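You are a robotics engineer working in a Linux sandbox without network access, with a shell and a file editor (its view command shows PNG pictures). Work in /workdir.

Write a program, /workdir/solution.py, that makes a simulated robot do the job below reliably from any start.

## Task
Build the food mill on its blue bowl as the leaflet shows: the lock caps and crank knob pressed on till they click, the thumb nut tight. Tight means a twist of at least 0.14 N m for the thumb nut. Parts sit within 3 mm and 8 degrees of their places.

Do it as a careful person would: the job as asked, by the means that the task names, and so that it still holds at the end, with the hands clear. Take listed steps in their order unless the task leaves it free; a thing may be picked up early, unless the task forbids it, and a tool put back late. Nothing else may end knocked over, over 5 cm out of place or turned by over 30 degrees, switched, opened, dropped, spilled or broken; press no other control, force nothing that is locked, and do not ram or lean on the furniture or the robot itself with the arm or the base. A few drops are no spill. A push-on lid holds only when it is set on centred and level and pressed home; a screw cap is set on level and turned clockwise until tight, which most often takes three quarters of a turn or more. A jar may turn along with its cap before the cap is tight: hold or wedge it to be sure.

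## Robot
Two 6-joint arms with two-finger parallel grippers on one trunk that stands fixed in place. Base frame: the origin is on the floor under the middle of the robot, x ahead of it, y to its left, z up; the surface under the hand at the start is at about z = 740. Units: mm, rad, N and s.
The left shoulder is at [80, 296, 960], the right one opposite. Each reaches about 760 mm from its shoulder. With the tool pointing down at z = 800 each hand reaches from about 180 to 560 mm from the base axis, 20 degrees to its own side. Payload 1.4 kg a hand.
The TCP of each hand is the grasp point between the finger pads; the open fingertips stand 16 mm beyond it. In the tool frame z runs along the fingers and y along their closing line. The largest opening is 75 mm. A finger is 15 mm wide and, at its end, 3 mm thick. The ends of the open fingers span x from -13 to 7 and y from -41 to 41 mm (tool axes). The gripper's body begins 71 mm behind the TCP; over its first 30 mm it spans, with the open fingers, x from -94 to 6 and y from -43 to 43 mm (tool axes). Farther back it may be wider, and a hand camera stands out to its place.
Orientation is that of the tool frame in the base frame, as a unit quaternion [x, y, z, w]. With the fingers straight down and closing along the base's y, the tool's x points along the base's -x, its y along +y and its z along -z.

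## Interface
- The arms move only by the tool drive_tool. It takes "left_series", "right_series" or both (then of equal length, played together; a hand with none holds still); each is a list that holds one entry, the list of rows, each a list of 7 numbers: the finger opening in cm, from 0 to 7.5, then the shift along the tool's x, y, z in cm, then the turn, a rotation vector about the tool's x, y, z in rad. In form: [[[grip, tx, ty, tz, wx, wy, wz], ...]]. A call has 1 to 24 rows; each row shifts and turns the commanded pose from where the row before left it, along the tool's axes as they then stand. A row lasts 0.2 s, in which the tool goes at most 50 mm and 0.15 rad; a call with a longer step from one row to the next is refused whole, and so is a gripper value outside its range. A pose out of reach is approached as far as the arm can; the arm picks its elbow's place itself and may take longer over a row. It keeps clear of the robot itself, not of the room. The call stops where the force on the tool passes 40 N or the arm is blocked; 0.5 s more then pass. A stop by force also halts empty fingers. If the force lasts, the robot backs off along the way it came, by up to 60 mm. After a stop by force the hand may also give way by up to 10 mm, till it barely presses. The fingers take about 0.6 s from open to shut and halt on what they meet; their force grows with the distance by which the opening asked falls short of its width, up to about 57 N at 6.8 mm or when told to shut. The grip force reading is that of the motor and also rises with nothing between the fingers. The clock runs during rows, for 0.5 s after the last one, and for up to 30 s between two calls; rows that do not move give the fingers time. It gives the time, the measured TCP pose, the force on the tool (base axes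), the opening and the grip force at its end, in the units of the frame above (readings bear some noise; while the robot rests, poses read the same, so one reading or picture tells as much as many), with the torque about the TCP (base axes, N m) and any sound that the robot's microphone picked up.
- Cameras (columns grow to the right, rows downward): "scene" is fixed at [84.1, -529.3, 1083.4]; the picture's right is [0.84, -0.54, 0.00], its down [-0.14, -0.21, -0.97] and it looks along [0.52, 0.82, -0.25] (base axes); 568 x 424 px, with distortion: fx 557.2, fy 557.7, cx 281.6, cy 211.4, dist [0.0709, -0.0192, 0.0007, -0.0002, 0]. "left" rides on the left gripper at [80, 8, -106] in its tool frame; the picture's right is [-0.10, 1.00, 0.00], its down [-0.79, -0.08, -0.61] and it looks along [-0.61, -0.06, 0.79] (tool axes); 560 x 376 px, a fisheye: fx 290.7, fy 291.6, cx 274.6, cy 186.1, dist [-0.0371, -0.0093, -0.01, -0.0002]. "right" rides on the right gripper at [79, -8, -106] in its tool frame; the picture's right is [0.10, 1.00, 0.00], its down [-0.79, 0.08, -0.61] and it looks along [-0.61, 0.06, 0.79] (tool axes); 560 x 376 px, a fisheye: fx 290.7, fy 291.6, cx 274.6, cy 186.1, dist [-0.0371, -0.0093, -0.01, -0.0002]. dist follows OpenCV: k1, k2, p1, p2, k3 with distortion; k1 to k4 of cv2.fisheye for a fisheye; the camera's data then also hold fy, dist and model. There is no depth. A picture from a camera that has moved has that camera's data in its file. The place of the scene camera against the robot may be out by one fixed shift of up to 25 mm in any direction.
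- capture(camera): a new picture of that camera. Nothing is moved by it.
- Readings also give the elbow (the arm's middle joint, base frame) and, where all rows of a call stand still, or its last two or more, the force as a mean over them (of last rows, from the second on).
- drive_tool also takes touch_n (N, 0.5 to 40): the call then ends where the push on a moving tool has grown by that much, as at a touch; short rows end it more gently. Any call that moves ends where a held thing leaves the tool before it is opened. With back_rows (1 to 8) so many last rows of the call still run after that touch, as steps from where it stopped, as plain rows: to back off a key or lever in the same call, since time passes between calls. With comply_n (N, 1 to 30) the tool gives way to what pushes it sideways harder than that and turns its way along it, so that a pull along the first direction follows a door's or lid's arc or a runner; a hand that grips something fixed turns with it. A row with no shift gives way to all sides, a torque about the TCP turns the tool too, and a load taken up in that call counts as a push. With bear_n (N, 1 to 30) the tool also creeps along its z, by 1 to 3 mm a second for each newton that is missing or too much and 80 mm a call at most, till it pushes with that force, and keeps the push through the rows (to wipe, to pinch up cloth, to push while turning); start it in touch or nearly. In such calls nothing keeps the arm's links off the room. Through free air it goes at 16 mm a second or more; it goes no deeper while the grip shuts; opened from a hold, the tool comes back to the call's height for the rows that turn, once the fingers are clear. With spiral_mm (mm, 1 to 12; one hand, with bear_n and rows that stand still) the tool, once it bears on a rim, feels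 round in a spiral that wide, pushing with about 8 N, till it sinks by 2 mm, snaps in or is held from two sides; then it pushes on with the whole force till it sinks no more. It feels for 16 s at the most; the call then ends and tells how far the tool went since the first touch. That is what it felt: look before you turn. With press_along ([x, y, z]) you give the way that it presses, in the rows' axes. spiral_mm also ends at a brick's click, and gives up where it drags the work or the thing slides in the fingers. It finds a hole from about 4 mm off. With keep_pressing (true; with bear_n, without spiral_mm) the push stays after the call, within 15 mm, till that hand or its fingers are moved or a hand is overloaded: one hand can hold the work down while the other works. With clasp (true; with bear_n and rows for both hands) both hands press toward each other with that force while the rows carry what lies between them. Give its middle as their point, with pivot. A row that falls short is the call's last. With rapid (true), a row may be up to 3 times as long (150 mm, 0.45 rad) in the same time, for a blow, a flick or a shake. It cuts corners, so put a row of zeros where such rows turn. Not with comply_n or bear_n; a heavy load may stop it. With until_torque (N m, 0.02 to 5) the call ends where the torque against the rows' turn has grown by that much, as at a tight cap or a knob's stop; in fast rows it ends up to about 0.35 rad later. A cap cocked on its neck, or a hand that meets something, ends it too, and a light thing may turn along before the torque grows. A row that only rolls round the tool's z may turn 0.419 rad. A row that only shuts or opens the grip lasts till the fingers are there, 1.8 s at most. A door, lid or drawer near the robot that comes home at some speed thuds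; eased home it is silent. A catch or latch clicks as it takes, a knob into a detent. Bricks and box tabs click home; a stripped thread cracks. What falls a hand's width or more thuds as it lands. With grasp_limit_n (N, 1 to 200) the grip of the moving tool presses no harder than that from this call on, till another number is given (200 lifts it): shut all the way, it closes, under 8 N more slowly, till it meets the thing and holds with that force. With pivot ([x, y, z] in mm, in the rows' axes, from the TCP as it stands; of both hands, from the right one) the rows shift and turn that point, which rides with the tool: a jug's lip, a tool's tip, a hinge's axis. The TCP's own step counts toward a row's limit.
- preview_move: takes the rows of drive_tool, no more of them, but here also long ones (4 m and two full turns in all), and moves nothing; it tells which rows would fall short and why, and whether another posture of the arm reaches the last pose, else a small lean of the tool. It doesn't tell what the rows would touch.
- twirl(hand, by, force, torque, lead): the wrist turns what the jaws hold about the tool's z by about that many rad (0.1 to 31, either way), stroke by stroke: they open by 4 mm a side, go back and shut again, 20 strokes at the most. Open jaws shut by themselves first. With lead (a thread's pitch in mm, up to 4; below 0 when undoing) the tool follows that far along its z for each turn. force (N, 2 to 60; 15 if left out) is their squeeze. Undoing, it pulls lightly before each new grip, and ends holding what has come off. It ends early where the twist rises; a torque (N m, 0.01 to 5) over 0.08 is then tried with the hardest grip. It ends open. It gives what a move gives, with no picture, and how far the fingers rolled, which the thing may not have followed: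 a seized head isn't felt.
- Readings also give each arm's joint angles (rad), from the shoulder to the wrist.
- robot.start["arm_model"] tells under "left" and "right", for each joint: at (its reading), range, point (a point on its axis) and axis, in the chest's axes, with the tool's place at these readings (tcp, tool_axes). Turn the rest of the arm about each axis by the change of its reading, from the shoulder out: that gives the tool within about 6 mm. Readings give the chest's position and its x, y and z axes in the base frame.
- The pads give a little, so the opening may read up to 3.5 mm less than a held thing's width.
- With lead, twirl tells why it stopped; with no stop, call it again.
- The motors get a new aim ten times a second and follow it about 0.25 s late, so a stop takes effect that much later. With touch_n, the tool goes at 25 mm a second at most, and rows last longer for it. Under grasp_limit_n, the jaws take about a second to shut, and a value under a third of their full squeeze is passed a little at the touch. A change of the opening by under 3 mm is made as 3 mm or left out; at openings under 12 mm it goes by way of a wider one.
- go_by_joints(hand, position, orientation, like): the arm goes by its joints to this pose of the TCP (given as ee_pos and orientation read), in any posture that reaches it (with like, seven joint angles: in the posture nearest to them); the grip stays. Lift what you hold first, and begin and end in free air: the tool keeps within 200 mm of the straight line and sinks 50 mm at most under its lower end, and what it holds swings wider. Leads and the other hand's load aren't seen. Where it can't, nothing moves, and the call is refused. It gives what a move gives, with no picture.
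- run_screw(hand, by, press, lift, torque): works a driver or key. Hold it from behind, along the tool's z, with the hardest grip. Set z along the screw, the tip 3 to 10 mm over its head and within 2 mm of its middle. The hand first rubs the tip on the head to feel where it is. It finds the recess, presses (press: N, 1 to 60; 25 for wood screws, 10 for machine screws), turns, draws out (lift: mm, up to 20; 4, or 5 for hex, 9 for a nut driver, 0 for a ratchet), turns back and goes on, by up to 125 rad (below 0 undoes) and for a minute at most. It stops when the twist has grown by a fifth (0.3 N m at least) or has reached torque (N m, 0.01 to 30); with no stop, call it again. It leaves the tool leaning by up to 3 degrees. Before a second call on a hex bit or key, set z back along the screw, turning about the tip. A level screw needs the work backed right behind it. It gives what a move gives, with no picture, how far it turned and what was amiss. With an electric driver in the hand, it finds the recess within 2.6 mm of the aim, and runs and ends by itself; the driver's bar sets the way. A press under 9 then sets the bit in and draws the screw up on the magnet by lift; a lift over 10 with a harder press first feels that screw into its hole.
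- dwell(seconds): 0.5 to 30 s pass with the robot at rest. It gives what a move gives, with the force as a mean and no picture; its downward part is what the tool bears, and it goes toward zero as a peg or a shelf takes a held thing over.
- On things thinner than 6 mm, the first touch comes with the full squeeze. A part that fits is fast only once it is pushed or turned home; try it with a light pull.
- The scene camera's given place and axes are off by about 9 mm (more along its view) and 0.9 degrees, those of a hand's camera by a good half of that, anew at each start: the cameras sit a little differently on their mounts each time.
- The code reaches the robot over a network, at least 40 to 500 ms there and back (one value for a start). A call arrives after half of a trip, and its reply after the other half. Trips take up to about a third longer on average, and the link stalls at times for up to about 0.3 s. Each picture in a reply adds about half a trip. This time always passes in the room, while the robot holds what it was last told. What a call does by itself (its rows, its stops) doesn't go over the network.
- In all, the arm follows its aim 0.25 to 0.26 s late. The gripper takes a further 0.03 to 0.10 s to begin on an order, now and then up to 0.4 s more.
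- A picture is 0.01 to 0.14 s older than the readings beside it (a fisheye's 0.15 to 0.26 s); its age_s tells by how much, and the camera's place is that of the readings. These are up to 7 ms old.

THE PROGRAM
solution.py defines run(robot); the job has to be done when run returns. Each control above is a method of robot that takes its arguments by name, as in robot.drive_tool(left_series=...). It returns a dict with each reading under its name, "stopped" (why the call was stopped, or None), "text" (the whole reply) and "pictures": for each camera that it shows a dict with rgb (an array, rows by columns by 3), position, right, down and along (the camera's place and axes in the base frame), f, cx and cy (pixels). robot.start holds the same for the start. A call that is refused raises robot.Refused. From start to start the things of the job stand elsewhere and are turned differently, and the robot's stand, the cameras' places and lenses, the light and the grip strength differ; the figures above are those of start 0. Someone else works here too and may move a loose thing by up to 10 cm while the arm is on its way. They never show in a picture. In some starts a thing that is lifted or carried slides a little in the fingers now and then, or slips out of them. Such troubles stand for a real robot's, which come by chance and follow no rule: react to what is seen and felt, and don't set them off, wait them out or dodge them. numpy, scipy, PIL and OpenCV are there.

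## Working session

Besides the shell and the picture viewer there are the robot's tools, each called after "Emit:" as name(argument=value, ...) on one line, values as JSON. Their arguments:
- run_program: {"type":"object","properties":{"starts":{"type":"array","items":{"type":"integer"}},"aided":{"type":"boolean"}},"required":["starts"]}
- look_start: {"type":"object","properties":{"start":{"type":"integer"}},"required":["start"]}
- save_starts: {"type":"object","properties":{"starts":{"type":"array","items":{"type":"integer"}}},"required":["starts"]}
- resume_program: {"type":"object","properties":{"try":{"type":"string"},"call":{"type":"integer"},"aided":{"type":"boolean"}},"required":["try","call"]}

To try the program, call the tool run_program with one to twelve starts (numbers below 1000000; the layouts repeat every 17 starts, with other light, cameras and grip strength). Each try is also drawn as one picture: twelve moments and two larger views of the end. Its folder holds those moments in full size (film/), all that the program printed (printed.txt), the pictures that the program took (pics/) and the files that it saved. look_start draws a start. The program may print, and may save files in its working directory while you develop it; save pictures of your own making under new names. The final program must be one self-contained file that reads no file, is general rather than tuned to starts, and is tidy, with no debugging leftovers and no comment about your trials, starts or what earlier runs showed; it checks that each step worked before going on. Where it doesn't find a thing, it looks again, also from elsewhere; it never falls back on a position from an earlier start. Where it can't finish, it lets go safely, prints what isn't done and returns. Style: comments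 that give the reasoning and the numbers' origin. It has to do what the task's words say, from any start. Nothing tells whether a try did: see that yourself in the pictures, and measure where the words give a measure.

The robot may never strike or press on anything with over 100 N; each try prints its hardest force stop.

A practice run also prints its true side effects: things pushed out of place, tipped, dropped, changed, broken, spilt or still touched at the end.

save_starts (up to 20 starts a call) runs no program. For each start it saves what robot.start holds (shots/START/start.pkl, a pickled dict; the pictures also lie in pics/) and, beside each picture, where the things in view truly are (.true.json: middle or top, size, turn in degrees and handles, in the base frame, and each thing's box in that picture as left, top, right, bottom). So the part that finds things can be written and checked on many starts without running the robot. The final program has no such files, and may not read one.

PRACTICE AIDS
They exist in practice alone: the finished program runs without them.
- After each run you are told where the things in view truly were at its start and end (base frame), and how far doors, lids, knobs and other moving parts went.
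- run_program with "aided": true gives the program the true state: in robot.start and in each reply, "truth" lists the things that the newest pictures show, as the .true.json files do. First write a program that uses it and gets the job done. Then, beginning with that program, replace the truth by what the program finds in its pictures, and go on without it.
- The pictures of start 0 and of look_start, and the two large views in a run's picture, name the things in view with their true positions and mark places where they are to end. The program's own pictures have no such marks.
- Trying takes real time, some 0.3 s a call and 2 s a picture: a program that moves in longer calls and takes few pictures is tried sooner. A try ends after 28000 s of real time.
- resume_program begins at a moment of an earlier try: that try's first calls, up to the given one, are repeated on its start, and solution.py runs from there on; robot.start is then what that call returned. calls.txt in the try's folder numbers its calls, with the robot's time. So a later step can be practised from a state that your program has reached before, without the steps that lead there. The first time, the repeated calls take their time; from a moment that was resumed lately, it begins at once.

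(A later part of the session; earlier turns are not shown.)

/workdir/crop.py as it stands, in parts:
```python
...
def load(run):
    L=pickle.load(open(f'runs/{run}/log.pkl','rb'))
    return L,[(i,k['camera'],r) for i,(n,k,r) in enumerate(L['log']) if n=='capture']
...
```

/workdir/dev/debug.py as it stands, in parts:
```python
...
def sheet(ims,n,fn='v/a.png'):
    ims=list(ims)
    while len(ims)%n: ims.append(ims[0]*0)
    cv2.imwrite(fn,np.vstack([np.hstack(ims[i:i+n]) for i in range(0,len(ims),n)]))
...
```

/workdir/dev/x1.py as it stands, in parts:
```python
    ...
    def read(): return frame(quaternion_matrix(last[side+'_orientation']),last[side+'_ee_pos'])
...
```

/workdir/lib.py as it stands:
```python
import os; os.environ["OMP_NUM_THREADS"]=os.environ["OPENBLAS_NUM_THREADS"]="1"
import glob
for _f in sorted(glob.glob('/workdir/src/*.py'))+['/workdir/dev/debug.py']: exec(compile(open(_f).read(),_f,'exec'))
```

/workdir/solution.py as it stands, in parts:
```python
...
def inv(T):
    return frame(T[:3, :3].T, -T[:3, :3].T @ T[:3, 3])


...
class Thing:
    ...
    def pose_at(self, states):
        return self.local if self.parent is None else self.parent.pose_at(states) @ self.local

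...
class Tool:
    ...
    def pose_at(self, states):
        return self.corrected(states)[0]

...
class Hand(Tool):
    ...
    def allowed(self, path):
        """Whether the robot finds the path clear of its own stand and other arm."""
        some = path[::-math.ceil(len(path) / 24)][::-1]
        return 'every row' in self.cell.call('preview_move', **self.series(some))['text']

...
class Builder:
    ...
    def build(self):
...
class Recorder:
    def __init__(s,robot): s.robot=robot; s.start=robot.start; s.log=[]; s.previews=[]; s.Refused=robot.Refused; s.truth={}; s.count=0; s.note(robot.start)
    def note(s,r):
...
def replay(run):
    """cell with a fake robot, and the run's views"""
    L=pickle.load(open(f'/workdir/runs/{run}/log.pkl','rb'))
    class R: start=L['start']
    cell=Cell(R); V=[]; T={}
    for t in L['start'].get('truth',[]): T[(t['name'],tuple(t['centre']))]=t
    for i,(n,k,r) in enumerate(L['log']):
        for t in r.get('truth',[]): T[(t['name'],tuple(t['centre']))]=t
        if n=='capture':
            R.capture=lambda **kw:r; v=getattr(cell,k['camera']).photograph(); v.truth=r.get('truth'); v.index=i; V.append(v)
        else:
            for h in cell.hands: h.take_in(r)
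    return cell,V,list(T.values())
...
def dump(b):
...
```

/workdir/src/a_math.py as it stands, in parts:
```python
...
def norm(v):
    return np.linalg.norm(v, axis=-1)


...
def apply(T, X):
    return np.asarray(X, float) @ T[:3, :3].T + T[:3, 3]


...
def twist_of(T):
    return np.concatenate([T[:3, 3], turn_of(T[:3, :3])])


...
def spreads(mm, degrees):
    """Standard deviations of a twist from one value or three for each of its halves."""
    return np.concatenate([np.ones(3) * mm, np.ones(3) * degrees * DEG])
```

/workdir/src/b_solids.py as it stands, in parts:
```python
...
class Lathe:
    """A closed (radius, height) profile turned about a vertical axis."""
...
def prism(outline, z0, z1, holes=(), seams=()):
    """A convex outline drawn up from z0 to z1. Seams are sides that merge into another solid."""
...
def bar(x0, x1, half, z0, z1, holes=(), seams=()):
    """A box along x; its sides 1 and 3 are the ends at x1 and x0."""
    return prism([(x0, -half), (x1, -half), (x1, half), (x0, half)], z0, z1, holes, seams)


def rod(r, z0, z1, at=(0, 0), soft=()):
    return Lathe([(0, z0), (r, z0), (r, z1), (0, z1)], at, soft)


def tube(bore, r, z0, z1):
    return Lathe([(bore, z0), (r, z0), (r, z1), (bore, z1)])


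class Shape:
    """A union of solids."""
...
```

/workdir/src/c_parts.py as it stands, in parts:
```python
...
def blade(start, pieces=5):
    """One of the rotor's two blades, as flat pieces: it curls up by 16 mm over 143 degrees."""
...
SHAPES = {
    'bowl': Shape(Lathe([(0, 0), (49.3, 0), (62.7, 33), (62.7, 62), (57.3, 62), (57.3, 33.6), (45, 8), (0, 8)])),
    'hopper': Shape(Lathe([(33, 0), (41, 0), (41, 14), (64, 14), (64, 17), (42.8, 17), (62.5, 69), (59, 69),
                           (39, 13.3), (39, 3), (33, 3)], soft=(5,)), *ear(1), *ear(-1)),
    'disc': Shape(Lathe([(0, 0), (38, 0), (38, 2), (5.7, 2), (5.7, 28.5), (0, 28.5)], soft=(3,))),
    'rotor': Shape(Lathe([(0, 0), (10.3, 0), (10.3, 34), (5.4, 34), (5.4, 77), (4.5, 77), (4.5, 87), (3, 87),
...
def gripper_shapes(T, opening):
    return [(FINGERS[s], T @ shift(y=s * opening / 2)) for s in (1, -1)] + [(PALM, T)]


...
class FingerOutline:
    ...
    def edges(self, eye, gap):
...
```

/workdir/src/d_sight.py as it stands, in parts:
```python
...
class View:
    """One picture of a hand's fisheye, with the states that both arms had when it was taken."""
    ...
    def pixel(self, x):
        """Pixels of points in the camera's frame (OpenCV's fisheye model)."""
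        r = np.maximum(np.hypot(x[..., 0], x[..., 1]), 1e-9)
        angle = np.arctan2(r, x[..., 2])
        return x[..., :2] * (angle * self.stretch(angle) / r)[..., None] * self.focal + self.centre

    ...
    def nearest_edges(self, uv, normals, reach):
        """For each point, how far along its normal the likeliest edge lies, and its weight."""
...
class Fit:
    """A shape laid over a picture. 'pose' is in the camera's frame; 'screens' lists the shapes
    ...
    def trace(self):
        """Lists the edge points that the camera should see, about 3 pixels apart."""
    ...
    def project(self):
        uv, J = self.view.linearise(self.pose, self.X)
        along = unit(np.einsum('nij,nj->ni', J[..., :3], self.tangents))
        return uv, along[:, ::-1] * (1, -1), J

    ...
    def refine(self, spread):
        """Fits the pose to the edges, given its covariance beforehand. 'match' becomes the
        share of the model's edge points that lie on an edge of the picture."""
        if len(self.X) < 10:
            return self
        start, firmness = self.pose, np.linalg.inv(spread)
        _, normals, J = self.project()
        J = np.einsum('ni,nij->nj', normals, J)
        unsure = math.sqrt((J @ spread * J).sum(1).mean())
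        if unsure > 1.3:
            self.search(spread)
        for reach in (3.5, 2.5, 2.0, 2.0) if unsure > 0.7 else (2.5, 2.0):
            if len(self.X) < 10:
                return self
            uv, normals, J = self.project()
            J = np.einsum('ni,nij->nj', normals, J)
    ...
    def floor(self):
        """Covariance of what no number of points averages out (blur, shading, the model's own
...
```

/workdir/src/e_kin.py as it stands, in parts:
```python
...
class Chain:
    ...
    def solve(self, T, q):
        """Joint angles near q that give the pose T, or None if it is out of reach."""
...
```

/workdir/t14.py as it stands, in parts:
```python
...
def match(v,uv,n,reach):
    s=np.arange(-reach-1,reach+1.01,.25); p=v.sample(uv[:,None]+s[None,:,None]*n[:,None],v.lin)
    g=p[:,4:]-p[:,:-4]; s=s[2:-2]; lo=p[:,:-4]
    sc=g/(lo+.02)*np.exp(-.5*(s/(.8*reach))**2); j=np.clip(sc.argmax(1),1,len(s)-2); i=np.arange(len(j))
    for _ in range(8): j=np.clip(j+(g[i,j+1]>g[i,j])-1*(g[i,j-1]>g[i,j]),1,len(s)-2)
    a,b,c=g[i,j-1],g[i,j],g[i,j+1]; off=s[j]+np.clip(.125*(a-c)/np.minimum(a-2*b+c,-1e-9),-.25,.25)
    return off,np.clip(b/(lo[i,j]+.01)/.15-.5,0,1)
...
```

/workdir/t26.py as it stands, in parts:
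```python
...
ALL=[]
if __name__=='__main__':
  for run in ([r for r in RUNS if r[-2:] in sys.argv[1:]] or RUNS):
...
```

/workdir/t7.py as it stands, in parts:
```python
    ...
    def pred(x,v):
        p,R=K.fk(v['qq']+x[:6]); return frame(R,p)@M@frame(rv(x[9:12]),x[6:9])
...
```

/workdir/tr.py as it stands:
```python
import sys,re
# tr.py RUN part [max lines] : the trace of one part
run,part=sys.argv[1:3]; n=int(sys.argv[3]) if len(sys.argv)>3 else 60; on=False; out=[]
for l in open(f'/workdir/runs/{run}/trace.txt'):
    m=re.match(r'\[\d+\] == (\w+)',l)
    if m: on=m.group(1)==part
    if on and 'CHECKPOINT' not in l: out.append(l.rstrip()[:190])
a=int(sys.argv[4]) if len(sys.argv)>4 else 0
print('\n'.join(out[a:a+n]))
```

```bash
cd /workdir; grep -l "spiral at" runs/*/printed.txt; grep -h -B2 -A1 "spiral at" runs/*/printed.txt | cut -c1-420 | head -30; echo; for p in hopper disc rotor spring collar bridge cap crank nut knob; do echo -n "$p: "; for s in 34 35 36 37 38 39 40 41 42 43 44 45; do echo -n "$(python tr.py 028_start$s $p 2000 | awk '/seen at/{f=1} / lower /&&f{printf "%.0f ",$5; f=0}')| "; done; echo; done
```

```text
hopper: 2 | 3 2 | 3 0 | 3 3 2 | 3 2 | 1 | 2 | 2 | 2 | 2 | 1 | 3 2 | 
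disc: 1 | 3 2 | 2 | 2 2 | 2 | 1 | 1 | 2 | 3 2 | 2 2 1 | 2 | 1 | 
rotor: | 1 | | 26 -0 | | 1 | 29 27 27 29 27 28 26 28 1 | 0 | 0 | 1 | 2 | 0 | 
spring: | 46 46 45 45 46 45 1 | | 1 | | 45 1 | 45 46 -0 46 46 48 47 46 48 47 46 | 46 1 | -0 1 | -1 46 45 46 46 44 46 46 45 | 45 46 1 45 45 46 46 46 48 51 51 | 2 | 
collar: | 1 | | 1 | | 2 | | 1 | | | | 1 | 
bridge: | 2 | | | | 2 | | 2 | | | | 2 | 
cap: | 2 -0 | | | | 2 0 | | 0 2 | | | | 3 1 | 
crank: | | | | | 2 3 1 | | 2 | | | | 2 | 
nut: | | | | | 0 | | 0 | | | | 1 | 
knob: | | | | | | | 20 20 20 19 20 19 20 20 20 20 20 20 20 19 19 20 19 20 18 1 | | | | -4 -3 -4 -4 | 
```

```bash
cd /workdir; grep -n "spiral\|bear_n" dev/x*.py | cut -c1-220 | head; python - <<'EOF'
import pickle,glob,re
n=0
for f in sorted(glob.glob('runs/0[01]*/log.pkl')+glob.glob('runs/02[0-2]*/log.pkl')):
    try: L=pickle.load(open(f,'rb'))['log']
    except Exception as e: continue
    for i,(nm,k,r) in enumerate(L):
        if ('bear_n' in k or 'spiral_mm' in k) and n<14:
            n+=1; p=[x[2] for x in L[:i] if 'left_ee_pos' in x[2]][-1]
            ex=[l for l in r['text'].split('\n') if not re.match(r'(left_|right_|chest|clock|left joints|right joints|stops so far)',l)]
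            print(f[5:15],i,{a:(b if a!='press_along' else [round(x,2) for x in b]) for a,b in k.items() if 'series' not in a},p['left_ee_pos'],'->',r['left_ee_pos'],r['left_wrist_force'],str(ex)[:260])
EOF
```

```text
dev/x3.py:10:    if z>engage-3.5: z=spiral(L,G)
dev/x4.py:10:    r=hand.drive([],rows,bear_n=force,press_along=(hand.pose[:3,:3].T@-UP).tolist())
dev/x4.py:20:            if z>9: z=spiral(L,G)
dev/x8.py:19:            r=L.drive([],6,bear_n=f,press_along=down); print('bear',f,'F',L.force,'T',L.torque,L.pose[:3,3],extra(r)); yaws(cell,R)
dev/x8.py:21:            r=L.drive(arc(L,F,0,-28*DEG,3*DEG),0,bear_n=f,press_along=down,until_torque=.2); print(' turn',wrap(yaw_of(Ts)-yaw_of(L.pose))/DEG,'F',L.force,'T',L.torque,L.pose[:3,3],extra(r)); yaws(cell,R)
013_start0 24 {'bear_n': 8, 'press_along': [0.39, 0.01, 0.92]} [448.6, 240.0, 890.2] -> [448.9, 240.2, 883.6] [-2.5, 1.1, 11.0] ['heard: snap']
013_start0 25 {'bear_n': 15, 'press_along': [0.39, 0.01, 0.92]} [448.9, 240.2, 883.6] -> [449.0, 240.3, 883.0] [-4.3, 0.8, 15.5] []
013_start0 26 {'bear_n': 25, 'press_along': [0.4, 0.01, 0.92]} [449.0, 240.3, 883.0] -> [448.5, 240.1, 879.5] [-7.8, 1.7, 25.5] []
013_start0 58 {'bear_n': 8, 'press_along': [0.37, 0.0, 0.93]} [595.0, 263.5, 892.7] -> [601.8, 263.5, 884.8] [-3.7, -0.4, 5.9] []
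013_start0 59 {'bear_n': 15, 'press_along': [0.4, -0.0, 0.92]} [601.8, 263.5, 884.8] -> [610.5, 262.6, 880.3] [2.0, 0.7, 11.1] ['heard: snap']
013_start0 60 {'bear_n': 25, 'press_along': [0.43, -0.0, 0.9]} [610.5, 262.6, 880.3] -> [633.1, 261.2, 866.8] [3.3, 0.5, 13.4] []
017_start0 3 {'bear_n': 8, 'press_along': [0.59, -0.0, 0.81]} [523.4, 256.0, 901.1] -> [523.9, 257.0, 898.9] [-0.6, -1.6, 8.4] []
017_start0 5 {'bear_n': 8, 'press_along': [0.59, -0.0, 0.81], 'until_torque': 0.2} [523.9, 257.0, 898.9] -> [526.1, 261.7, 900.2] [-3.4, -1.4, 9.0] []
017_start0 7 {'bear_n': 15, 'press_along': [0.61, 0.0, 0.8]} [526.1, 261.7, 900.2] -> [527.5, 261.6, 898.9] [-7.0, -0.6, 15.5] []
017_start0 9 {'bear_n': 15, 'press_along': [0.61, 0.0, 0.8], 'until_torque': 0.2} [527.5, 261.6, 898.9] -> [538.1, 271.2, 900.4] [-4.9, 3.7, 14.9] []
017_start0 11 {'bear_n': 22, 'press_along': [0.64, -0.04, 0.77]} [538.1, 271.2, 900.4] -> [554.2, 266.7, 901.2] [-6.0, 1.8, 18.3] []
017_start0 13 {'bear_n': 22, 'press_along': [0.64, -0.04, 0.77], 'until_torque': 0.2} [554.2, 266.7, 901.2] -> [577.5, 247.5, 899.1] [0.2, 1.3, 18.1] []
017_start0 15 {'bear_n': 30, 'press_along': [0.77, -0.1, 0.63]} [577.5, 247.5, 899.1] -> [581.3, 238.6, 888.4] [1.8, -0.4, 21.2] []
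017_start0 17 {'bear_n': 30, 'press_along': [0.77, -0.1, 0.63], 'until_torque': 0.2} [581.3, 238.6, 888.4] -> [572.9, 187.9, 881.4] [-1.2, -0.8, 8.6] ['stopped in row 10 (left hand): the torque grew by the amount asked; the commanded pose is now the measured one']
```

```bash
cd /workdir; python tr.py 028_start41 knob 44 | cut -c1-170; python tr.py 028_start45 knob 36 | cut -c1-260
```

```text
[1111] == knob
[1113]   look l bow:0.74 kno:0.88
[1116]   look l bow:0.72 kno:0.87
[1116]  pick left pitch 22 knob est [389.8 484.4 750.9] y18 t90.0 z750.9 true [390 483 751] y-162 t88 z739
[1118]   look l kno:0.90
[1121]   look l kno:0.90
[1128]   !! ['stopped in row 1 (left hand): the force on the tool passed its limit at 40 N (the readings are from after the stop); the commanded pose is now the measured 
[1131]   look l kno:0.80
[1131]  picked left open 21.0 slid [ 1.5 -0.5  0.3 -0.4 -1.8 -0. ]
[1134]   look l kno:0.81
[1135]   hover miss [-1.   0.  -0.4] F [-0.32  0.26  1.12]
[1138]  lower knob -> 0.5 at [-0.2  0.3 -2.4] F [-3.76  3.18 10.48]
[1143]   look l bow:0.63 kno:0.87
[1143]  pick left pitch 14 knob est [376.8  59.4 750.9] y151 t90.0 z750.9 true [380  63 751] y-120 t90 z738
[1145]   look l bow:0.66 kno:0.79
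[1148]   look l kno:0.74
[1155]   look l kno:0.77
[1155]  picked left open 20.6 slid [ 2.1 -0.3  0.  -0.4  0.6  0.1]
[1158]   look l hop:0.59! bri:0.81 cra:0.71 kno:0.75
[1160]   look r bow:0.00! hop:0.87 bri:0.80 cra:0.41! kno:0.88
[1163]   look l hop:0.65 bri:0.86 cra:0.67 kno:0.75
[1164]   look r bow:0.00! hop:0.81 bri:0.80 cra:0.48 kno:0.79
[1164]   seen at [47.7  0.9 30.7] tilt 3.6 play -0.13
[1166]   hover miss [-0.2 -0.2  0. ] F [0.06 0.16 1.17]
[1167]   look l hop:0.65 bri:0.90 cra:0.66 kno:0.72
[1168]   look r bow:0.00! hop:0.82 bri:0.82 cra:0.52 kno:0.79
[1168]   seen at [47.  -0.4 28. ] tilt 2.8 play -0.12
[1171]  lower knob -> 20.0 at [ 2.  -1.3 18.6] F [-2.11  0.22  5.85]
[1173]   look l hop:0.68 bri:0.88 cra:0.69 kno:0.84
[1174]   SURPRISE r knob
[1174]   look r bow:0.00! hop:0.81 bri:0.82 cra:0.62 kno:0.84
[1174]   seen at [48.1 -4.  26.4] tilt 2.5 play -0.01
[1180]   hover miss [ 0.2  0.8 -1.9] F [1.21 0.73 0.07]
[1182]   look l hop:0.72 bri:0.90 cra:0.64 kno:0.74
[1183]   SURPRISE r crank
[1183]   look r bow:0.00! hop:0.62 bri:0.81 cra:0.67 kno:0.75
[1183]   seen at [46.4 -0.7 27.1] tilt 2.8 play -0.13
[1188]   hover miss [ 0.2 -0.1  0.6] F [ 0.73 -0.31  0.47]
[1189]   look l hop:0.81 bri:0.94 cra:0.67 kno:0.69
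[1190]   SURPRISE r hopper
[1190]   look r bow:0.00! hop:0.82 bri:0.77 cra:0.50 kno:0.82
[1190]   seen at [49.6  2.8 29.8] tilt 2.4 play 0.18
[1195]   hover miss [-0.1 -0.   0.1] F [-0.43 -0.23 -1.21]
[1196]   look l hop:0.80 bri:0.89 cra:0.58 kno:0.66
[1036] == knob
[1039]   look l bow:0.63 hop:0.64 bri:0.83 kno:0.88
[1043]   look l bow:0.70 hop:0.85 bri:0.88 kno:0.95
[1043]  pick left pitch 22 knob est [336.5  63.6 751.4] y115 t89.8 z751.4 true [337  66 751] y-65 t88 z739
[1046]   look l kno:0.77
[1049]   look l kno:0.69
[1056]   look l kno:0.83
[1056]  picked left open 21.1 slid [-3.6  0.4  1.2  1.1  7.5 -0. ]
[1059]   look l kno:0.70
[1063]   hover miss [ 0.8 -0.6  0.3] F [-0.55  1.17 -0.37]
[1066]  lower knob -> 1.1 at [-0.3  0.1 -0.8] F [-2.17  0.63  6.15]
[1071]   look l kno:0.86
[1071]  pick left pitch 0 knob est [380.1  59.  751. ] y61 t90.0 z751.0 true [382  62 751] y-30 t90 z738
[1074]   look l bow:0.00! hop:0.00! bri:0.00! kno:0.83
[1077]   look l bow:0.00! hop:0.00! bri:0.00! kno:0.74
[1085]   look l bow:0.88! hop:0.00! bri:0.00! kno:0.72
[1085]  picked left open 20.8 slid [ 1.5 -0.6  1.7 -0.7 -0.7  0.2]
[1089]   look l hop:0.68 bri:0.87 cra:0.44! kno:0.73
[1092]   look r bow:0.74 hop:0.82 bri:0.85 cra:0.29! kno:1.00!
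[1095]   look l hop:0.84 bri:0.67! cra:0.44! kno:0.68
[1097]   SURPRISE r knob
[1097]   look r bow:0.74 hop:0.79 bri:0.81 cra:0.31! kno:1.00!
[1097]   seen at [48.4  1.9 33.3] tilt 3.2 play 0.05
[1102]   hover miss [ 0.3 -0.2  0.5] F [-0.89  1.35  0.08]
[1103]   look l hop:0.94 bri:0.00! cra:0.51 kno:0.70
[1105]   SURPRISE r knob
[1105]   look r bow:0.71 hop:0.78 bri:0.83 cra:0.40! kno:1.00!
[1105]   seen at [48.3 -0.4 29. ] tilt 3.6 play -0.06
[1109]   hover miss [ 0.1 -0.1  0.2] F [ 0.08 -0.08 -1.1 ]
[1111]   look l hop:0.91 bri:0.48! cra:0.49 kno:0.72
[1113]   SURPRISE r knob
[1113]   look r bow:0.62 hop:0.67 bri:0.77 cra:0.45! kno:1.00!
[1113]   seen at [47.4 -0.3 28.7] tilt 3.8 play 0.28
[1115]   hover miss [ 0.   0.3 -0.4] F [ 0.66 -0.45 -1.13]
[1117]   look l hop:0.88 bri:0.40! cra:0.48 kno:0.71
[1119]   SURPRISE r knob
```

```bash
cd /workdir; python tr.py 028_start41 disc 44 | cut -c1-150 | grep -v "hover\|seen at"; grep -B3 -m3 "WITHDRAW left" runs/028_start35/trace.txt runs/028_start42/trace.txt -h | cut -c1-120 | head -12
```

```text
[66] == disc
[70]   look r hop:0.89 rot:0.93 cap:0.00! dis:0.79
[71]  pick left pitch 38 disc est [573.1 -90.4 753.8] y-5 t0.4 z739.6 true [574 -86 754] y67 t0 z740
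[73]   look l dis:0.72
[75]   look l dis:0.79
[86]   look l dis:0.86
[86]  picked left open 10.5 slid [-1.9  0.9  0.1  0.2  0.8 -0. ]
[88]   look l bow:0.55! rot:0.91 hop:0.76 dis:0.77
[92]   look r bow:0.60 cra:0.86 hop:0.80 dis:0.87
[95]   look l bow:0.40! rot:0.86 hop:0.62 dis:0.00!
[95] WITHDRAW left disc
[99]   look l dis:0.82
[102]  lower disc -> 2.2 at [ 1.9 -1.4  0.8] F [ 2.07 -1.46  4.98]
[106]   look l dis:0.77
[106] WITHDRAW right None
[109] == disc
[112]   look r rot:0.88 cap:1.00! dis:0.81
[113]  pick left pitch 38 disc est [577.5 -91.3 753.9] y-6 t0.3 z739.6 true [578 -87 754] y66 t0 z740
[116]   look l dis:0.70
[118]   look l dis:0.76
[127]   look l dis:0.86
[127]  picked left open 10.8 slid [-0.1 -0.1  3.   0.2  0.2 -0. ]
[130]   look l bow:0.34! rot:0.92 hop:0.73 dis:0.70
[132]   look r bow:0.57 rot:0.73 cra:0.88 hop:0.77 dis:0.83
[134]   look l bow:0.48! rot:0.85 hop:0.66 dis:0.00!
[134] WITHDRAW left disc
[138]   look l dis:0.86
[146]  lower disc -> 1.9 at [ 0.2 -1.   0.1] F [ 0.56 -0.32  4.72]
[150]   look l dis:0.72
[150] WITHDRAW right None
[153] == disc
[156]   look r rot:0.90 cap:0.00! dis:0.82
[157]  pick left pitch 38 disc est [579.1 -92.6 753.9] y-7 t0.4 z739.7 true [579 -89 754] y66 t0 z740
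[160]   look l dis:0.75
[162]   look l dis:0.76
[172]   look l dis:0.88
[172]  picked left open 10.5 slid [-5.   2.6 -7.8  0.6  1.4  0. ]
[174]   look l bow:0.42! rot:0.88 hop:0.74 dis:0.80
[176]   look r bow:0.57 rot:0.70 cra:0.88 hop:0.86 dis:0.73
[178]   look l bow:0.32! rot:0.80 hop:0.63 dis:0.00!
[178] WITHDRAW left disc
[182]   look l dis:0.83
[212]  lower disc -> 2.6 at [ 0.2 -0.5  0.5] F [-0.52  0.65  6.7 ]
[214]   SURPRISE l bowl
[214]   look l bow:0.87 rot:0.88 hop:0.64 dis:0.00!
[214] WITHDRAW left disc
--
[841] SEARCH crank
[863]  find False crank est [22.7  0.  12.8] y0 t0.0 z0.0 true [360 448 753] y-118 t0 z740
[881]  find False crank est [22.7  0.  12.8] y0 t0.0 z0.0 true [360 448 753] y-118 t0 z740
[881] WITHDRAW left None
--
[887] CHECKPOINT 9_887 call 1067 cpu 63 clock [1243.6]
[887] SEARCH crank
```

```bash
cd /workdir; python - <<'EOF'
import cv2,numpy as np,pickle
a=cv2.imread('runs/028_start34/ov/0184_right.jpg')[0:330,380:760]
L=pickle.load(open('runs/028_start34/log.pkl','rb'))['log']
raw=L[183][2]['pictures']['right']['rgb'][:,:,::-1]; raw=cv2.resize(np.uint8(255*(raw/255)**.75),None,fx=4,fy=4,interpolation=cv2.INTER_CUBIC)[0:660,760:1520]
cv2.imwrite('v/a.png',np.hstack([cv2.resize(a,None,fx=2,fy=2,interpolation=cv2.INTER_CUBIC),raw])[::-1,::-1])
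EOF
```

```text
(no output)
```

View /workdir/v/a.png

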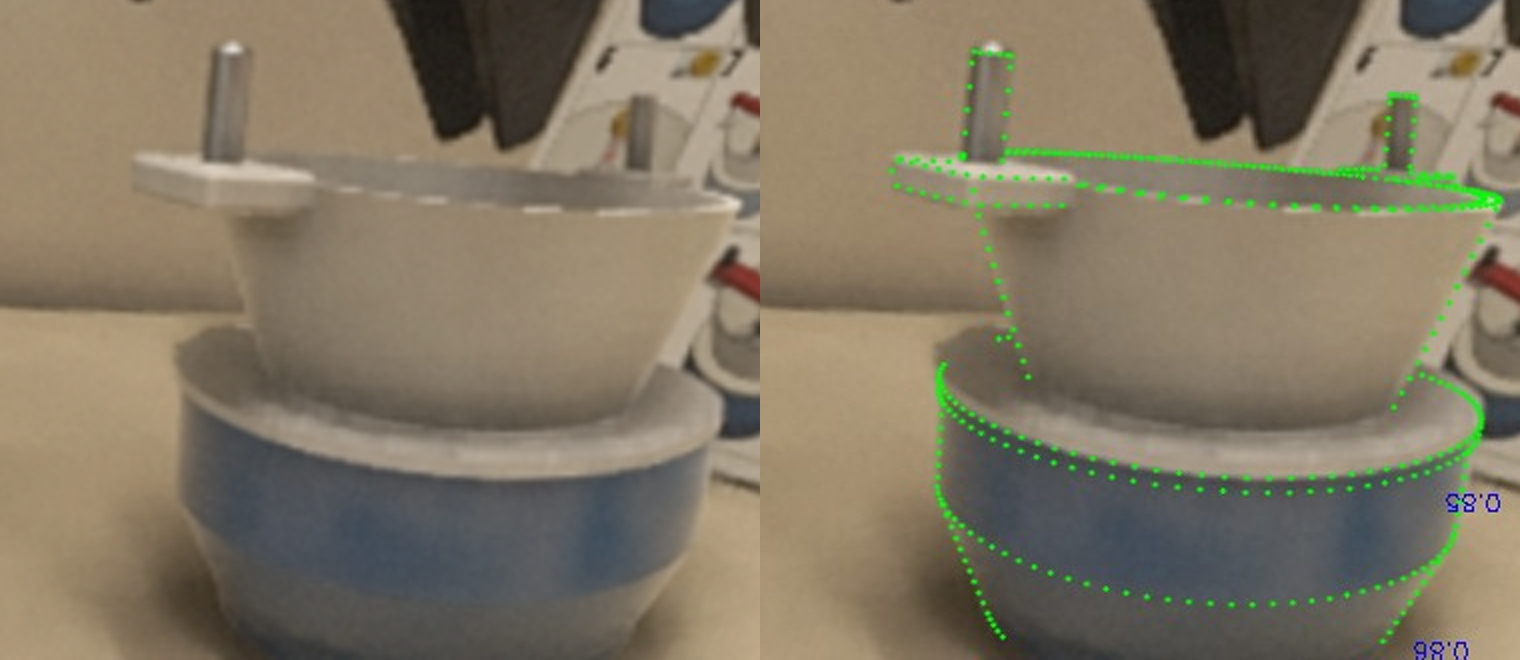

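```bash
cd /workdir; cat > dumpfits.py <<'EOF'
# replays a run with its own solution.py and dumps every look's fits
import os,sys,pickle; os.environ["OMP_NUM_THREADS"]=os.environ["OPENBLAS_NUM_THREADS"]="1"
run=sys.argv[1]; G={'__name__':'x'}; exec(compile(open(f'/workdir/runs/{run}/solution.py').read(),'sol','exec'),G)
class Diverged(BaseException): pass
class Player:
    class Refused(Exception): pass
    def __init__(s): s.L=pickle.load(open(f'/workdir/runs/{run}/log.pkl','rb')); s.start=s.L['start']; s.i=0; s.p=list(s.L['previews'])
    def preview_move(s,**k): return dict(text=s.p.pop(0) if s.p else 'every row')
    def __getattr__(s,name):
        def f(**k):
            if s.i>=len(s.L['log']) or s.L['log'][s.i][0]!=name: raise Diverged((s.i,name))
            s.i+=1; return s.L['log'][s.i-1][2]
        return f
os.makedirs('/tmp/rp'+run,exist_ok=True); os.chdir('/tmp/rp'+run); P=Player(); b=G['start'](P); out=[]; inv=G['inv']
def looked(c,v,hand,things=()):
    into=inv(hand.camera.pose_at(v.states))
    out.append(dict(n=P.i,side=hand.side,pic=P.L['log'][P.i-1][2]['pictures'][hand.side],eye=inv(into),
      parts=[(p.name,into@p.pose_at(v.states),v.fits[p].match if p in v.fits else None,getattr(p.parent,'name','hand' if p.parent else None)) for p in c.parts if p.known],
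      hands=[(into@h.pose_at(v.states),s.opening) for h,s in v.states.items()]))
G['hook'](G['Cell'],'look',looked)
try: b.build()
except (Diverged,Exception) as e: print(run,'ended',repr(e),P.i,len(P.L['log']))
pickle.dump(out,open(f'/workdir/runs/{run}/looks.pkl','wb'))
EOF
(python dumpfits.py 028_start41; python dumpfits.py 028_start35; python dumpfits.py 028_start37) & (python dumpfits.py 028_start45; python dumpfits.py 028_start39; python dumpfits.py 028_start43); wait; python - <<'EOF'
import pickle
L=pickle.load(open('/workdir/runs/028_start41/log.pkl','rb')); S={}
for n,k,r in L['log'][:30]:
    for t in r.get('truth',[]): S[t['name']]=t['size']
print(S)
EOF
```

```text
knob: the knob does not click
knob: the knob does not click
knob: the knob does not click
knob: the knob does not click
028_start45 ended Setback('the knob does not click') 1434 1434
disc: the disc can't be made out in the fingers
disc: the disc can't be made out in the fingers
disc: the disc can't be made out in the fingers
cap: the left arm was stopped: out of reach
cap: the left arm was stopped: out of reach
cap: the left arm was stopped: out of reach
knob: the knob catches 20 mm over its seat
knob: the knob catches 20 mm over its seat
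collar: the collar is not where it was seen
crank: the left arm was stopped: stopped in row 4 (left hand): the held thing left the tool; the commanded pose is now the measured one
crank: the left arm was stopped: stopped in row 4 (left hand): the held thing left the tool; the commanded pose is now the measured one
knob: no clear way for the left arm
knob: no clear way for the left arm
knob: no clear way for the left arm
knob: no clear way for the left arm
028_start39 ended Setback('no clear way for the left arm') 1337 1337
disc: the disc sits 3.3 mm and 2 degrees off
disc: the disc sits 3.2 mm and 2 degrees off
spring: the spring sits 2.7 mm and 0 degrees off
spring: the spring catches 45 mm over its seat
spring: the spring is not where it was seen
spring: the spring is not where it was seen
028_start43 ended Setback('the spring is not where it was seen') 708 708
disc: the disc can't be made out in the fingers
crank: the crank is nowhere to be seen
crank: there is no way to hold the crank
crank: there is no way to hold the crank
crank: there is no way to hold the crank
028_start35 ended Setback('there is no way to hold the crank') 936 936
disc: the disc is not where it was seen
disc: the disc can't be made out in the fingers
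disc: the disc can't be made out in the fingers
rotor: the rotor is nowhere to be seen
bridge: there is no way to hold the bridge
bridge: there is no way to hold the bridge
bridge: there is no way to hold the bridge
bridge: there is no way to hold the bridge
028_start37 ended Setback('there is no way to hold the bridge') 658 658
{'mill bowl': [126.0, 126.0, 62.0], 'mill hopper': [170.0, 128.0, 93.0], 'sieve disc': [76.0, 76.0, 29.0], 'mill rotor': [71.0, 70.0, 99.0], 'rotor spring': [16.0, 15.0, 20.0], 'spring collar': [22.0, 22.0, 10.0], 'mill bridge': [168.0, 22.0, 10.0], 'mill crank': [67.0, 23.0, 26.0], 'lock cap': [17.0, 17.0, 17.0], 'thumb nut': [27.0, 27.0, 22.0], 'crank knob': [22.0, 22.0, 32.0], 'thyme tin': [43.0, 43.0, 48.0], 'chili tin': [43.0, 43.0, 48.0], 'orange tin lid': [47.0, 47.0, 13.0], 'green tin lid': [47.0, 47.0, 13.0], 'annatto tin': [43.0, 43.0, 48.0], 'red tin lid': [47.0, 47.0, 13.0], 'spice deck': [138.0, 138.0, 30.0], 'leaflet': [420.0, 193.0, 265.0]}
```

```bash
cd /workdir; cat > shapefit.py <<'EOF'
from lib import *
LOOKS=[l|dict(run=r) for r in sorted(glob.glob('/workdir/runs/*/looks.pkl')) for l in pickle.load(open(r,'rb'))]
def hopper(p):
    ears=[]
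    for s in (1,-1): ears+=[prism([(s*62,-p['ew']),(s*p['ex'],-p['ew']),(s*p['ex'],p['ew']),(s*62,p['ew'])],p['e0'],p['e1'],seams=(3,)),rod(p['pr'],p['e1'],p['pz'],(s*p['px'],0),soft=(1,))]
    return Shape(Lathe([(p['hole'],0),(p['r0'],0),(p['r0'],p['f0']),(p['fr'],p['f0']),(p['fr'],p['f1']),(p['c0'],p['f1']),(p['c1'],p['top']),(p['i1'],p['top']),(p['i0'],p['iz']),(p['i0'],p['fz']),(p['hole'],p['fz'])],soft=(5,)),*ears)
MODELS={
 'hopper':(hopper,dict(hole=33,r0=41,f0=18,fr=64,f1=21,c0=44.2,c1=62.5,top=69,i1=59,i0=39,iz=13.3,fz=3,ew=13,ex=85,e0=65,e1=70,pr=3.7,pz=92,px=73.3),('ex','fr')),
 'bowl':(lambda p:Shape(Lathe([(0,0),(p['r0'],0),(p['r1'],p['z1']),(p['r1'],p['top']),(p['i1'],p['top']),(p['i1'],p['iz']),(p['i0'],p['fz']),(0,p['fz'])])),dict(r0=49.3,r1=62.7,z1=33,top=62,i1=57.3,iz=33.6,i0=45,fz=8),('top',)),
 'disc':(lambda p:Shape(Lathe([(0,0),(p['r'],0),(p['r'],p['t']),(p['pr'],p['t']),(p['pr'],p['top']),(0,p['top'])],soft=(3,))),dict(r=38,t=2,pr=5.7,top=28.5),()),
 'rotor':(lambda p:Shape(Lathe([(0,0),(p['r0'],0),(p['r0'],p['z0']),(p['r1'],p['z0']),(p['r1'],p['z1']),(p['r2'],p['z1']),(p['r2'],p['z2']),(p['r3'],p['z2']),(p['r3'],p['top']),(0,p['top'])],soft=(1,3,5,7)),*blade(0),*blade(math.pi)),dict(r0=10.3,z0=34,r1=5.4,z1=77,r2=4.5,z2=87,r3=3,top=99),()),
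 'spring':(lambda p:Shape(tube(p['b'],p['r'],0,p['h'])),dict(b=6,r=7.7,h=20),()),
 'collar':(lambda p:Shape(tube(p['b'],p['r'],0,p['h'])),dict(b=6,r=11,h=10),()),
 'bridge':(lambda p:Shape(bar(-p['l'],p['l'],p['w'],0,p['h'],holes=[(0,p['b']),(p['px'],p['pb']),(-p['px'],p['pb'])])),dict(l=84,w=11,h=10,b=5.9,px=73.3,pb=4.1),('l',)),
 'cap':(lambda p:Shape(rod(p['r'],0,p['h'])),dict(r=8.3,h=16.5),()),
 'crank':(lambda p:Shape(tube(p['b'],p['r'],0,p['h']),bar(9,p['px']-5,p['w'],p['a0'],p['a1'],seams=(1,3)),rod(p['er'],p['e0'],p['e1'],(p['ex'],0)),rod(p['pr'],p['e1'],p['top'],(p['px'],0),soft=(1,))),dict(b=4.5,r=11.2,h=10,w=6.6,a0=0,a1=6,er=8.5,e0=0,e1=6,ex=48,px=48,pr=3.8,top=25.5),()),
 'nut':(lambda p:Shape(Lathe([(0,0),(p['r0'],0),(p['r0'],p['z']),(p['r'],p['z']),(p['r'],p['top']),(0,p['top'])])),dict(r0=7.4,z=12.8,r=13.3,top=21.5),()),
 'knob':(lambda p:Shape(Lathe([(p['b'],0),(p['r'],0),(p['r'],p['top']),(0,p['top']),(0,21),(p['b'],21)],soft=(5,))),dict(b=4.3,r=11,top=31.5),())}
def screens_of(l,i):
    s=[(SHAPES[n],T) for j,(n,T,m,par) in enumerate(l['parts']) if j!=i]
    for T,o in l['hands']: s+=gripper_shapes(T,o)
    return s
def view_of(l):
    if 'view' not in l: l['view']=View(l['pic'],None,None)
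    return l['view']
def samples(name,count,pred=lambda l,par:True):
    S=[(l,i) for l in LOOKS for i,(n,T,m,par) in enumerate(l['parts']) if n==name and m and m>.5 and pred(l,par) and norm(T[:3,3])<330]
    rng=np.random.default_rng(0); return [S[i] for i in rng.permutation(len(S))[:count]]
def refine_model(name,count=70,rounds=4,pred=lambda l,par:True):
    build,p,fixed=MODELS[name]; p=dict(p); keys=[k for k in p if k not in fixed]; S=samples(name,count,pred); p0=np.array([p[k] for k in keys],float)
    for it in range(rounds):
        shape=build(p); others=[build(p|{k:p[k]+1e-4}) for k in keys]; H=np.eye(len(keys))/2.**2; g=H@(p0-np.array([p[k] for k in keys])); ms=[]
        for l,i in S:
            v=view_of(l); T0=l['parts'][i][1]; C=np.diag(spreads(.8,.6)**2); f=Fit(v,shape,T0,screens_of(l,i))
            if f.seen<.3: continue
            f.refine(C+f.floor()); f.trace()
            if len(f.X)<15: continue
            ms.append(f.match); eye=inv(f.pose)[:3,3]; gap=max(3*f.scale,shape.radius/22); A=shape.edges(eye,gap)[0]
            idx=np.array([np.flatnonzero((A==x).all(1))[0] for x in f.X]); D=[o.edges(eye,gap)[0] for o in others]
            if any(len(d)!=len(A) for d in D): continue
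            uv,n,J=f.project(); J=np.einsum('ni,nij->nj',n,J); Jp=np.stack([(J[:,:3]*(d[idx]-A[idx])/1e-4).sum(1) for d in D],1)
            off,w=v.nearest_edges(uv,n,3.0 if it<2 else 2.0); w=w/(1+(off/(1.2 if it<2 else .7))**2)/.45**2*min(1,60/len(w))
            F=np.hstack([J,Jp]); M=F.T@(F*w[:,None]); b=F.T@(w*off); Ci=np.linalg.inv(C); M[:6,:6]+=Ci; b[:6]-=Ci@twist_of(inv(T0)@f.pose)
            K=M[6:,:6]@np.linalg.inv(M[:6,:6]); H+=M[6:,6:]-K@M[:6,6:]; g+=b[6:]-K@b[:6]
        d=np.linalg.solve(H,g); sd=np.sqrt(np.diag(np.linalg.inv(H)))
        for k,x in zip(keys,d): p[k]+=x
        if it==0: m0=np.mean(ms)
    print(name,len(ms),'match %.2f -> %.2f'%(m0,np.mean(ms)),' '.join('%s %.2f(%+.1f~%.1f)'%(k,p[k],p[k]-a,s) for k,a,s in zip(keys,p0,sd)),flush=True)
    SHAPES[name]=build(p); return p
if __name__=='__main__':
    SHAPES['hopper']=hopper(MODELS['hopper'][1])
    for n in sys.argv[1:]: refine_model(n)
EOF
(python shapefit.py hopper bowl disc cap nut > /tmp/a.txt 2>&1 & python shapefit.py rotor spring collar bridge crank knob > /tmp/b.txt 2>&1; wait); cat /tmp/a.txt /tmp/b.txt
```

```text
Shell command timed out.
Tool interaction exceeded 880.0 seconds.
```

```bash

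```

```text
(no output)
```

```bash
cd /workdir; pkill -f shapefit; cat /tmp/a.txt /tmp/b.txt; free -m; ls -la runs/028_*/looks.pkl; df -h /workdir | tail -1
```

```text
rotor 52 match 0.81 -> 0.85 r0 10.55(+0.3~0.0) z0 33.82(-0.2~0.1) r1 5.50(+0.1~0.0) z1 78.36(+1.4~0.1) r2 4.54(+0.0~0.0) z2 87.55(+0.5~0.1) r3 2.91(-0.1~0.0) top 99.09(+0.1~0.1)
spring 61 match 0.81 -> 0.88 b 6.86(+0.9~0.0) r 7.55(-0.2~0.0) h 20.03(+0.0~0.0)
collar 70 match 0.83 -> 0.90 b 6.65(+0.6~0.0) r 10.80(-0.2~0.0) h 10.06(+0.1~0.0)
               total        used        free      shared  buff/cache   available
Mem:            3984         283        3790          13          69        3701
Swap:              0           0           0
-rw-r--r-- 1 agent agent 119294936 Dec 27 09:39 runs/028_start35/looks.pkl
-rw-r--r-- 1 agent agent  75499226 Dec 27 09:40 runs/028_start37/looks.pkl
-rw-r--r-- 1 agent agent 142811101 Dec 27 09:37 runs/028_start39/looks.pkl
-rw-r--r-- 1 agent agent 245636545 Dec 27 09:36 runs/028_start41/looks.pkl
-rw-r--r-- 1 agent agent  93912494 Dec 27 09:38 runs/028_start43/looks.pkl
-rw-r--r-- 1 agent agent 151698129 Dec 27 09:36 runs/028_start45/looks.pkl
/dev/vda        252G  8.2G   73G  11% /
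```

```bash
cd /workdir; python - <<'EOF'
import pickle,glob,cv2
for f in glob.glob('runs/*/looks.pkl'):
    L=pickle.load(open(f,'rb'))
    for l in L: l['pic']=dict(l['pic']); l['pic']['rgb']=cv2.imencode('.png',l['pic']['rgb'])[1] if l['pic']['rgb'].ndim==3 else l['pic']['rgb']
    pickle.dump(L,open(f,'wb'))
s=open('dumpfits.py').read().replace("pickle.dump(out,","import cv2\nfor l in out: l['pic']=dict(l['pic'],rgb=cv2.imencode('.png',l['pic']['rgb'])[1])\npickle.dump(out,"); open('dumpfits.py','w').write(s)
s=open('shapefit.py').read().replace("""    if 'view' not in l: l['view']=View(l['pic'],None,None)
    return l['view']""","""    return View(dict(l['pic'],rgb=cv2.imdecode(l['pic']['rgb'],1)),None,None)"""); open('shapefit.py','w').write(s)
EOF
(timeout 400 python shapefit.py hopper bowl disc cap nut > /tmp/a.txt 2>&1 & timeout 400 python shapefit.py bridge crank knob > /tmp/b.txt 2>&1; wait); cat /tmp/a.txt /tmp/b.txt
```

```text
hopper 64 match 0.81 -> 0.84 hole 32.00(-1.0~0.1) r0 39.21(-1.8~0.0) f0 17.82(-0.2~0.1) f1 20.92(-0.1~0.1) c0 43.69(-0.5~0.1) c1 62.46(-0.0~0.0) top 68.97(-0.0~0.1) i1 58.97(-0.0~0.0) i0 38.77(-0.2~0.1) iz 12.04(-1.3~0.2) fz 2.87(-0.1~0.2) ew 12.88(-0.1~0.0) e0 64.20(-0.8~0.1) e1 69.89(-0.1~0.1) pr 4.03(+0.3~0.0) pz 92.16(+0.2~0.1) px 73.22(-0.1~0.0)
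bowl 20 match 0.82 -> 0.84 r0 47.53(-1.8~0.1) r1 62.91(+0.2~0.1) z1 33.63(+0.6~0.0) i1 58.08(+0.8~0.1) iz 33.57(-0.0~0.2) i0 45.34(+0.3~0.3) fz 8.91(+0.9~0.5)
disc 55 match 0.79 -> 0.81 r 37.91(-0.1~0.0) t 2.42(+0.4~0.0) pr 5.98(+0.3~0.0) top 28.48(-0.0~0.0)
cap 70 match 0.81 -> 0.80 r 8.22(-0.1~0.0) h 16.26(-0.2~0.0)
nut 70 match 0.84 -> 0.86 r0 7.42(+0.0~0.0) z 13.39(+0.6~0.0) r 13.43(+0.1~0.0) top 21.62(+0.1~0.0)
bridge 66 match 0.88 -> 0.90 w 10.99(-0.0~0.0) h 10.17(+0.2~0.0) b 6.25(+0.3~0.0) px 72.49(-0.8~0.1) pb 4.57(+0.5~0.0)
crank 69 match 0.79 -> 0.81 b 4.87(+0.4~0.0) r 10.92(-0.3~0.0) h 10.20(+0.2~0.0) w 6.93(+0.3~0.0) a0 0.33(+0.3~0.0) a1 6.30(+0.3~0.0) er 9.08(+0.6~0.0) e0 0.23(+0.2~0.0) e1 6.59(+0.6~0.0) ex 48.79(+0.8~0.1) px 48.57(+0.6~0.1) pr 4.12(+0.3~0.0) top 26.45(+1.0~0.1)
knob 68 match 0.81 -> 0.85 b 5.42(+1.1~0.0) r 10.97(-0.0~0.0) top 31.16(-0.3~0.0)
```

```bash
cd /workdir; cat > t42.py <<'EOF'
from shapefit import *
def crop(l,i,shape=None,k=5,size=110,fit=True):
    v=view_of(l); n,T,m,par=l['parts'][i]; shape=shape or SHAPES[n]; f=Fit(v,shape,T,screens_of(l,i))
    if fit: f.refine(np.diag(spreads(1,1)**2)+f.floor())
    c=v.pixel(apply(T,shape.middle)); s=max(size,1); o=c-s/2
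    im=cv2.warpAffine(np.uint8(255*(v.rgb[:,:,::-1]/255)**.7),np.float32([[k,0,-o[0]*k],[0,k,-o[1]*k]]),(int(s*k),int(s*k)),flags=cv2.INTER_CUBIC)
    for p in (v.pixel(apply(f.pose,f.X))-o)*k: cv2.circle(im,tuple(np.int32(p*8)),9,(0,255,0),-1,cv2.LINE_AA,3)
    im=im[::-1,::-1].copy(); cv2.putText(im,'%s %d%s %.2f'%(l['run'][-12:-10],l['n'],l['side'][0],f.match),(3,14),0,.5,(0,0,255)); return cv2.resize(im,(450,450),interpolation=cv2.INTER_AREA)
def pick(run,n,name):
    l=next(l for l in LOOKS if run in l['run'] and l['n']==n); return l,[p[0] for p in l['parts']].index(name)
if __name__=='__main__':
    S=[(l,i) for l,i in samples('crank',999) if norm(l['parts'][i][1][:3,3])<165 and l['parts'][i][3] is None][:2]
    S+=[pick('start41',1163,'crank'),pick('start41',1164,'crank'),pick('start45',1095,'crank'),pick('start45',1097,'crank')]
    sheet([crop(l,i,size=int(25000/norm(l['parts'][i][1][:3,3]))) for l,i in S],3)
EOF
timeout 200 python t42.py
```

```text
(no output)
```

View /workdir/v/a.png

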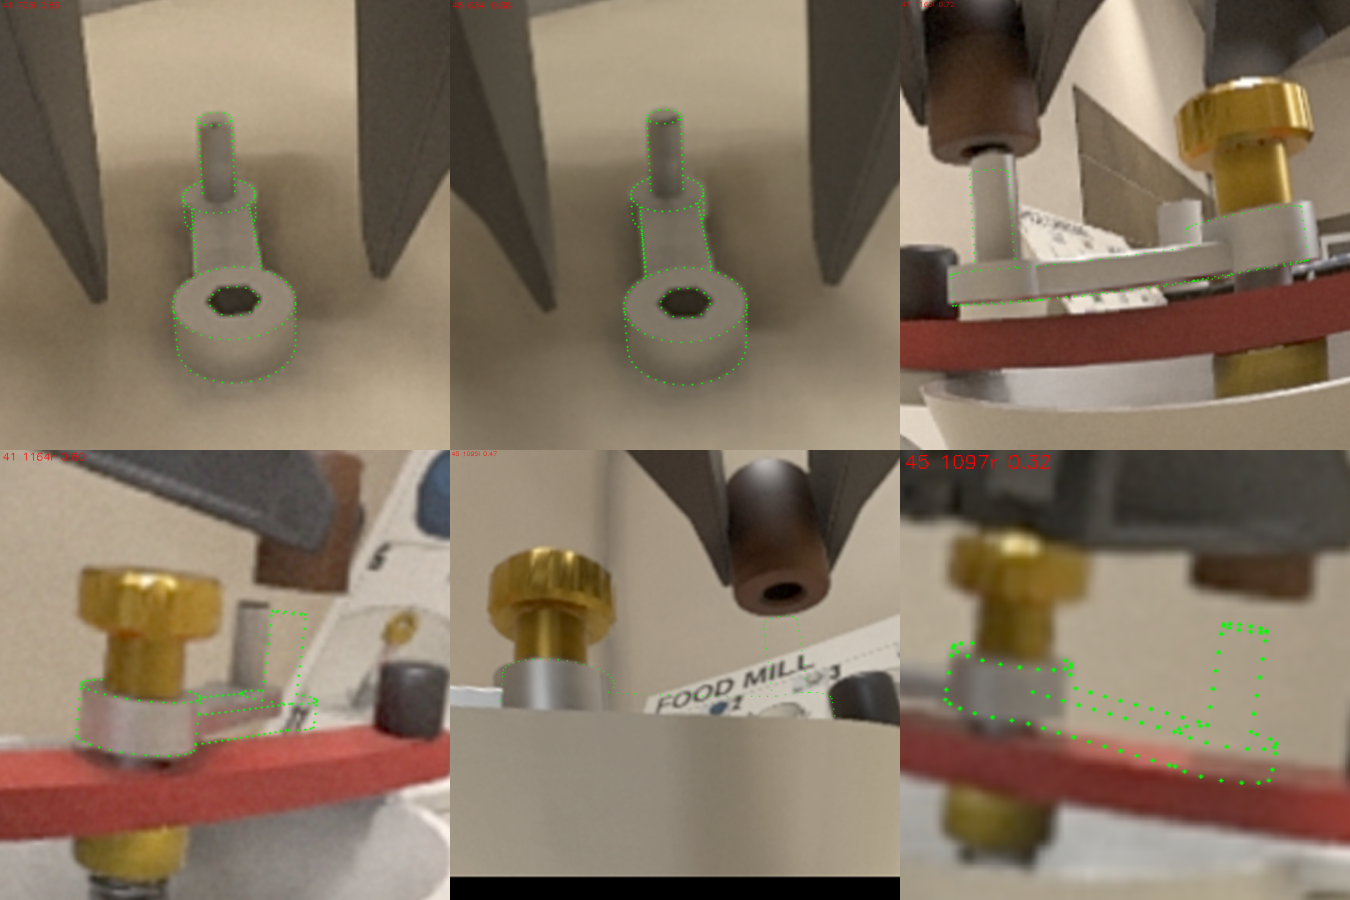

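```bash
cd /workdir; cat > t43.py <<'EOF'
from t42 import *
SHAPES['hopper']=hopper(MODELS['hopper'][1])
S=[(l,i) for l,i in samples('hopper',999) if l['side']=='right' and l['parts'][i][3]=='hand']
S=sorted(S,key=lambda s:-(s[0]['eye']@s[0]['parts'][s[1]][1])[2,3])[:2]
ims=[crop(l,i,size=190,k=4) for l,i in S]
SHAPES['spring']=Shape(tube(6.8,7.6,0,20))
S=[(l,i) for l,i in samples('spring',999) if l['parts'][i][3]=='hand']
S=[s for s in S if s[0]['side']=='left'][:2]+[s for s in S if s[0]['side']=='right'][:2]
ims+=[crop(l,i,size=int(16000/norm(l['parts'][i][1][:3,3])),k=7) for l,i in S]
sheet(ims,3)
EOF
timeout 200 python t43.py
```

```text
(no output)
```

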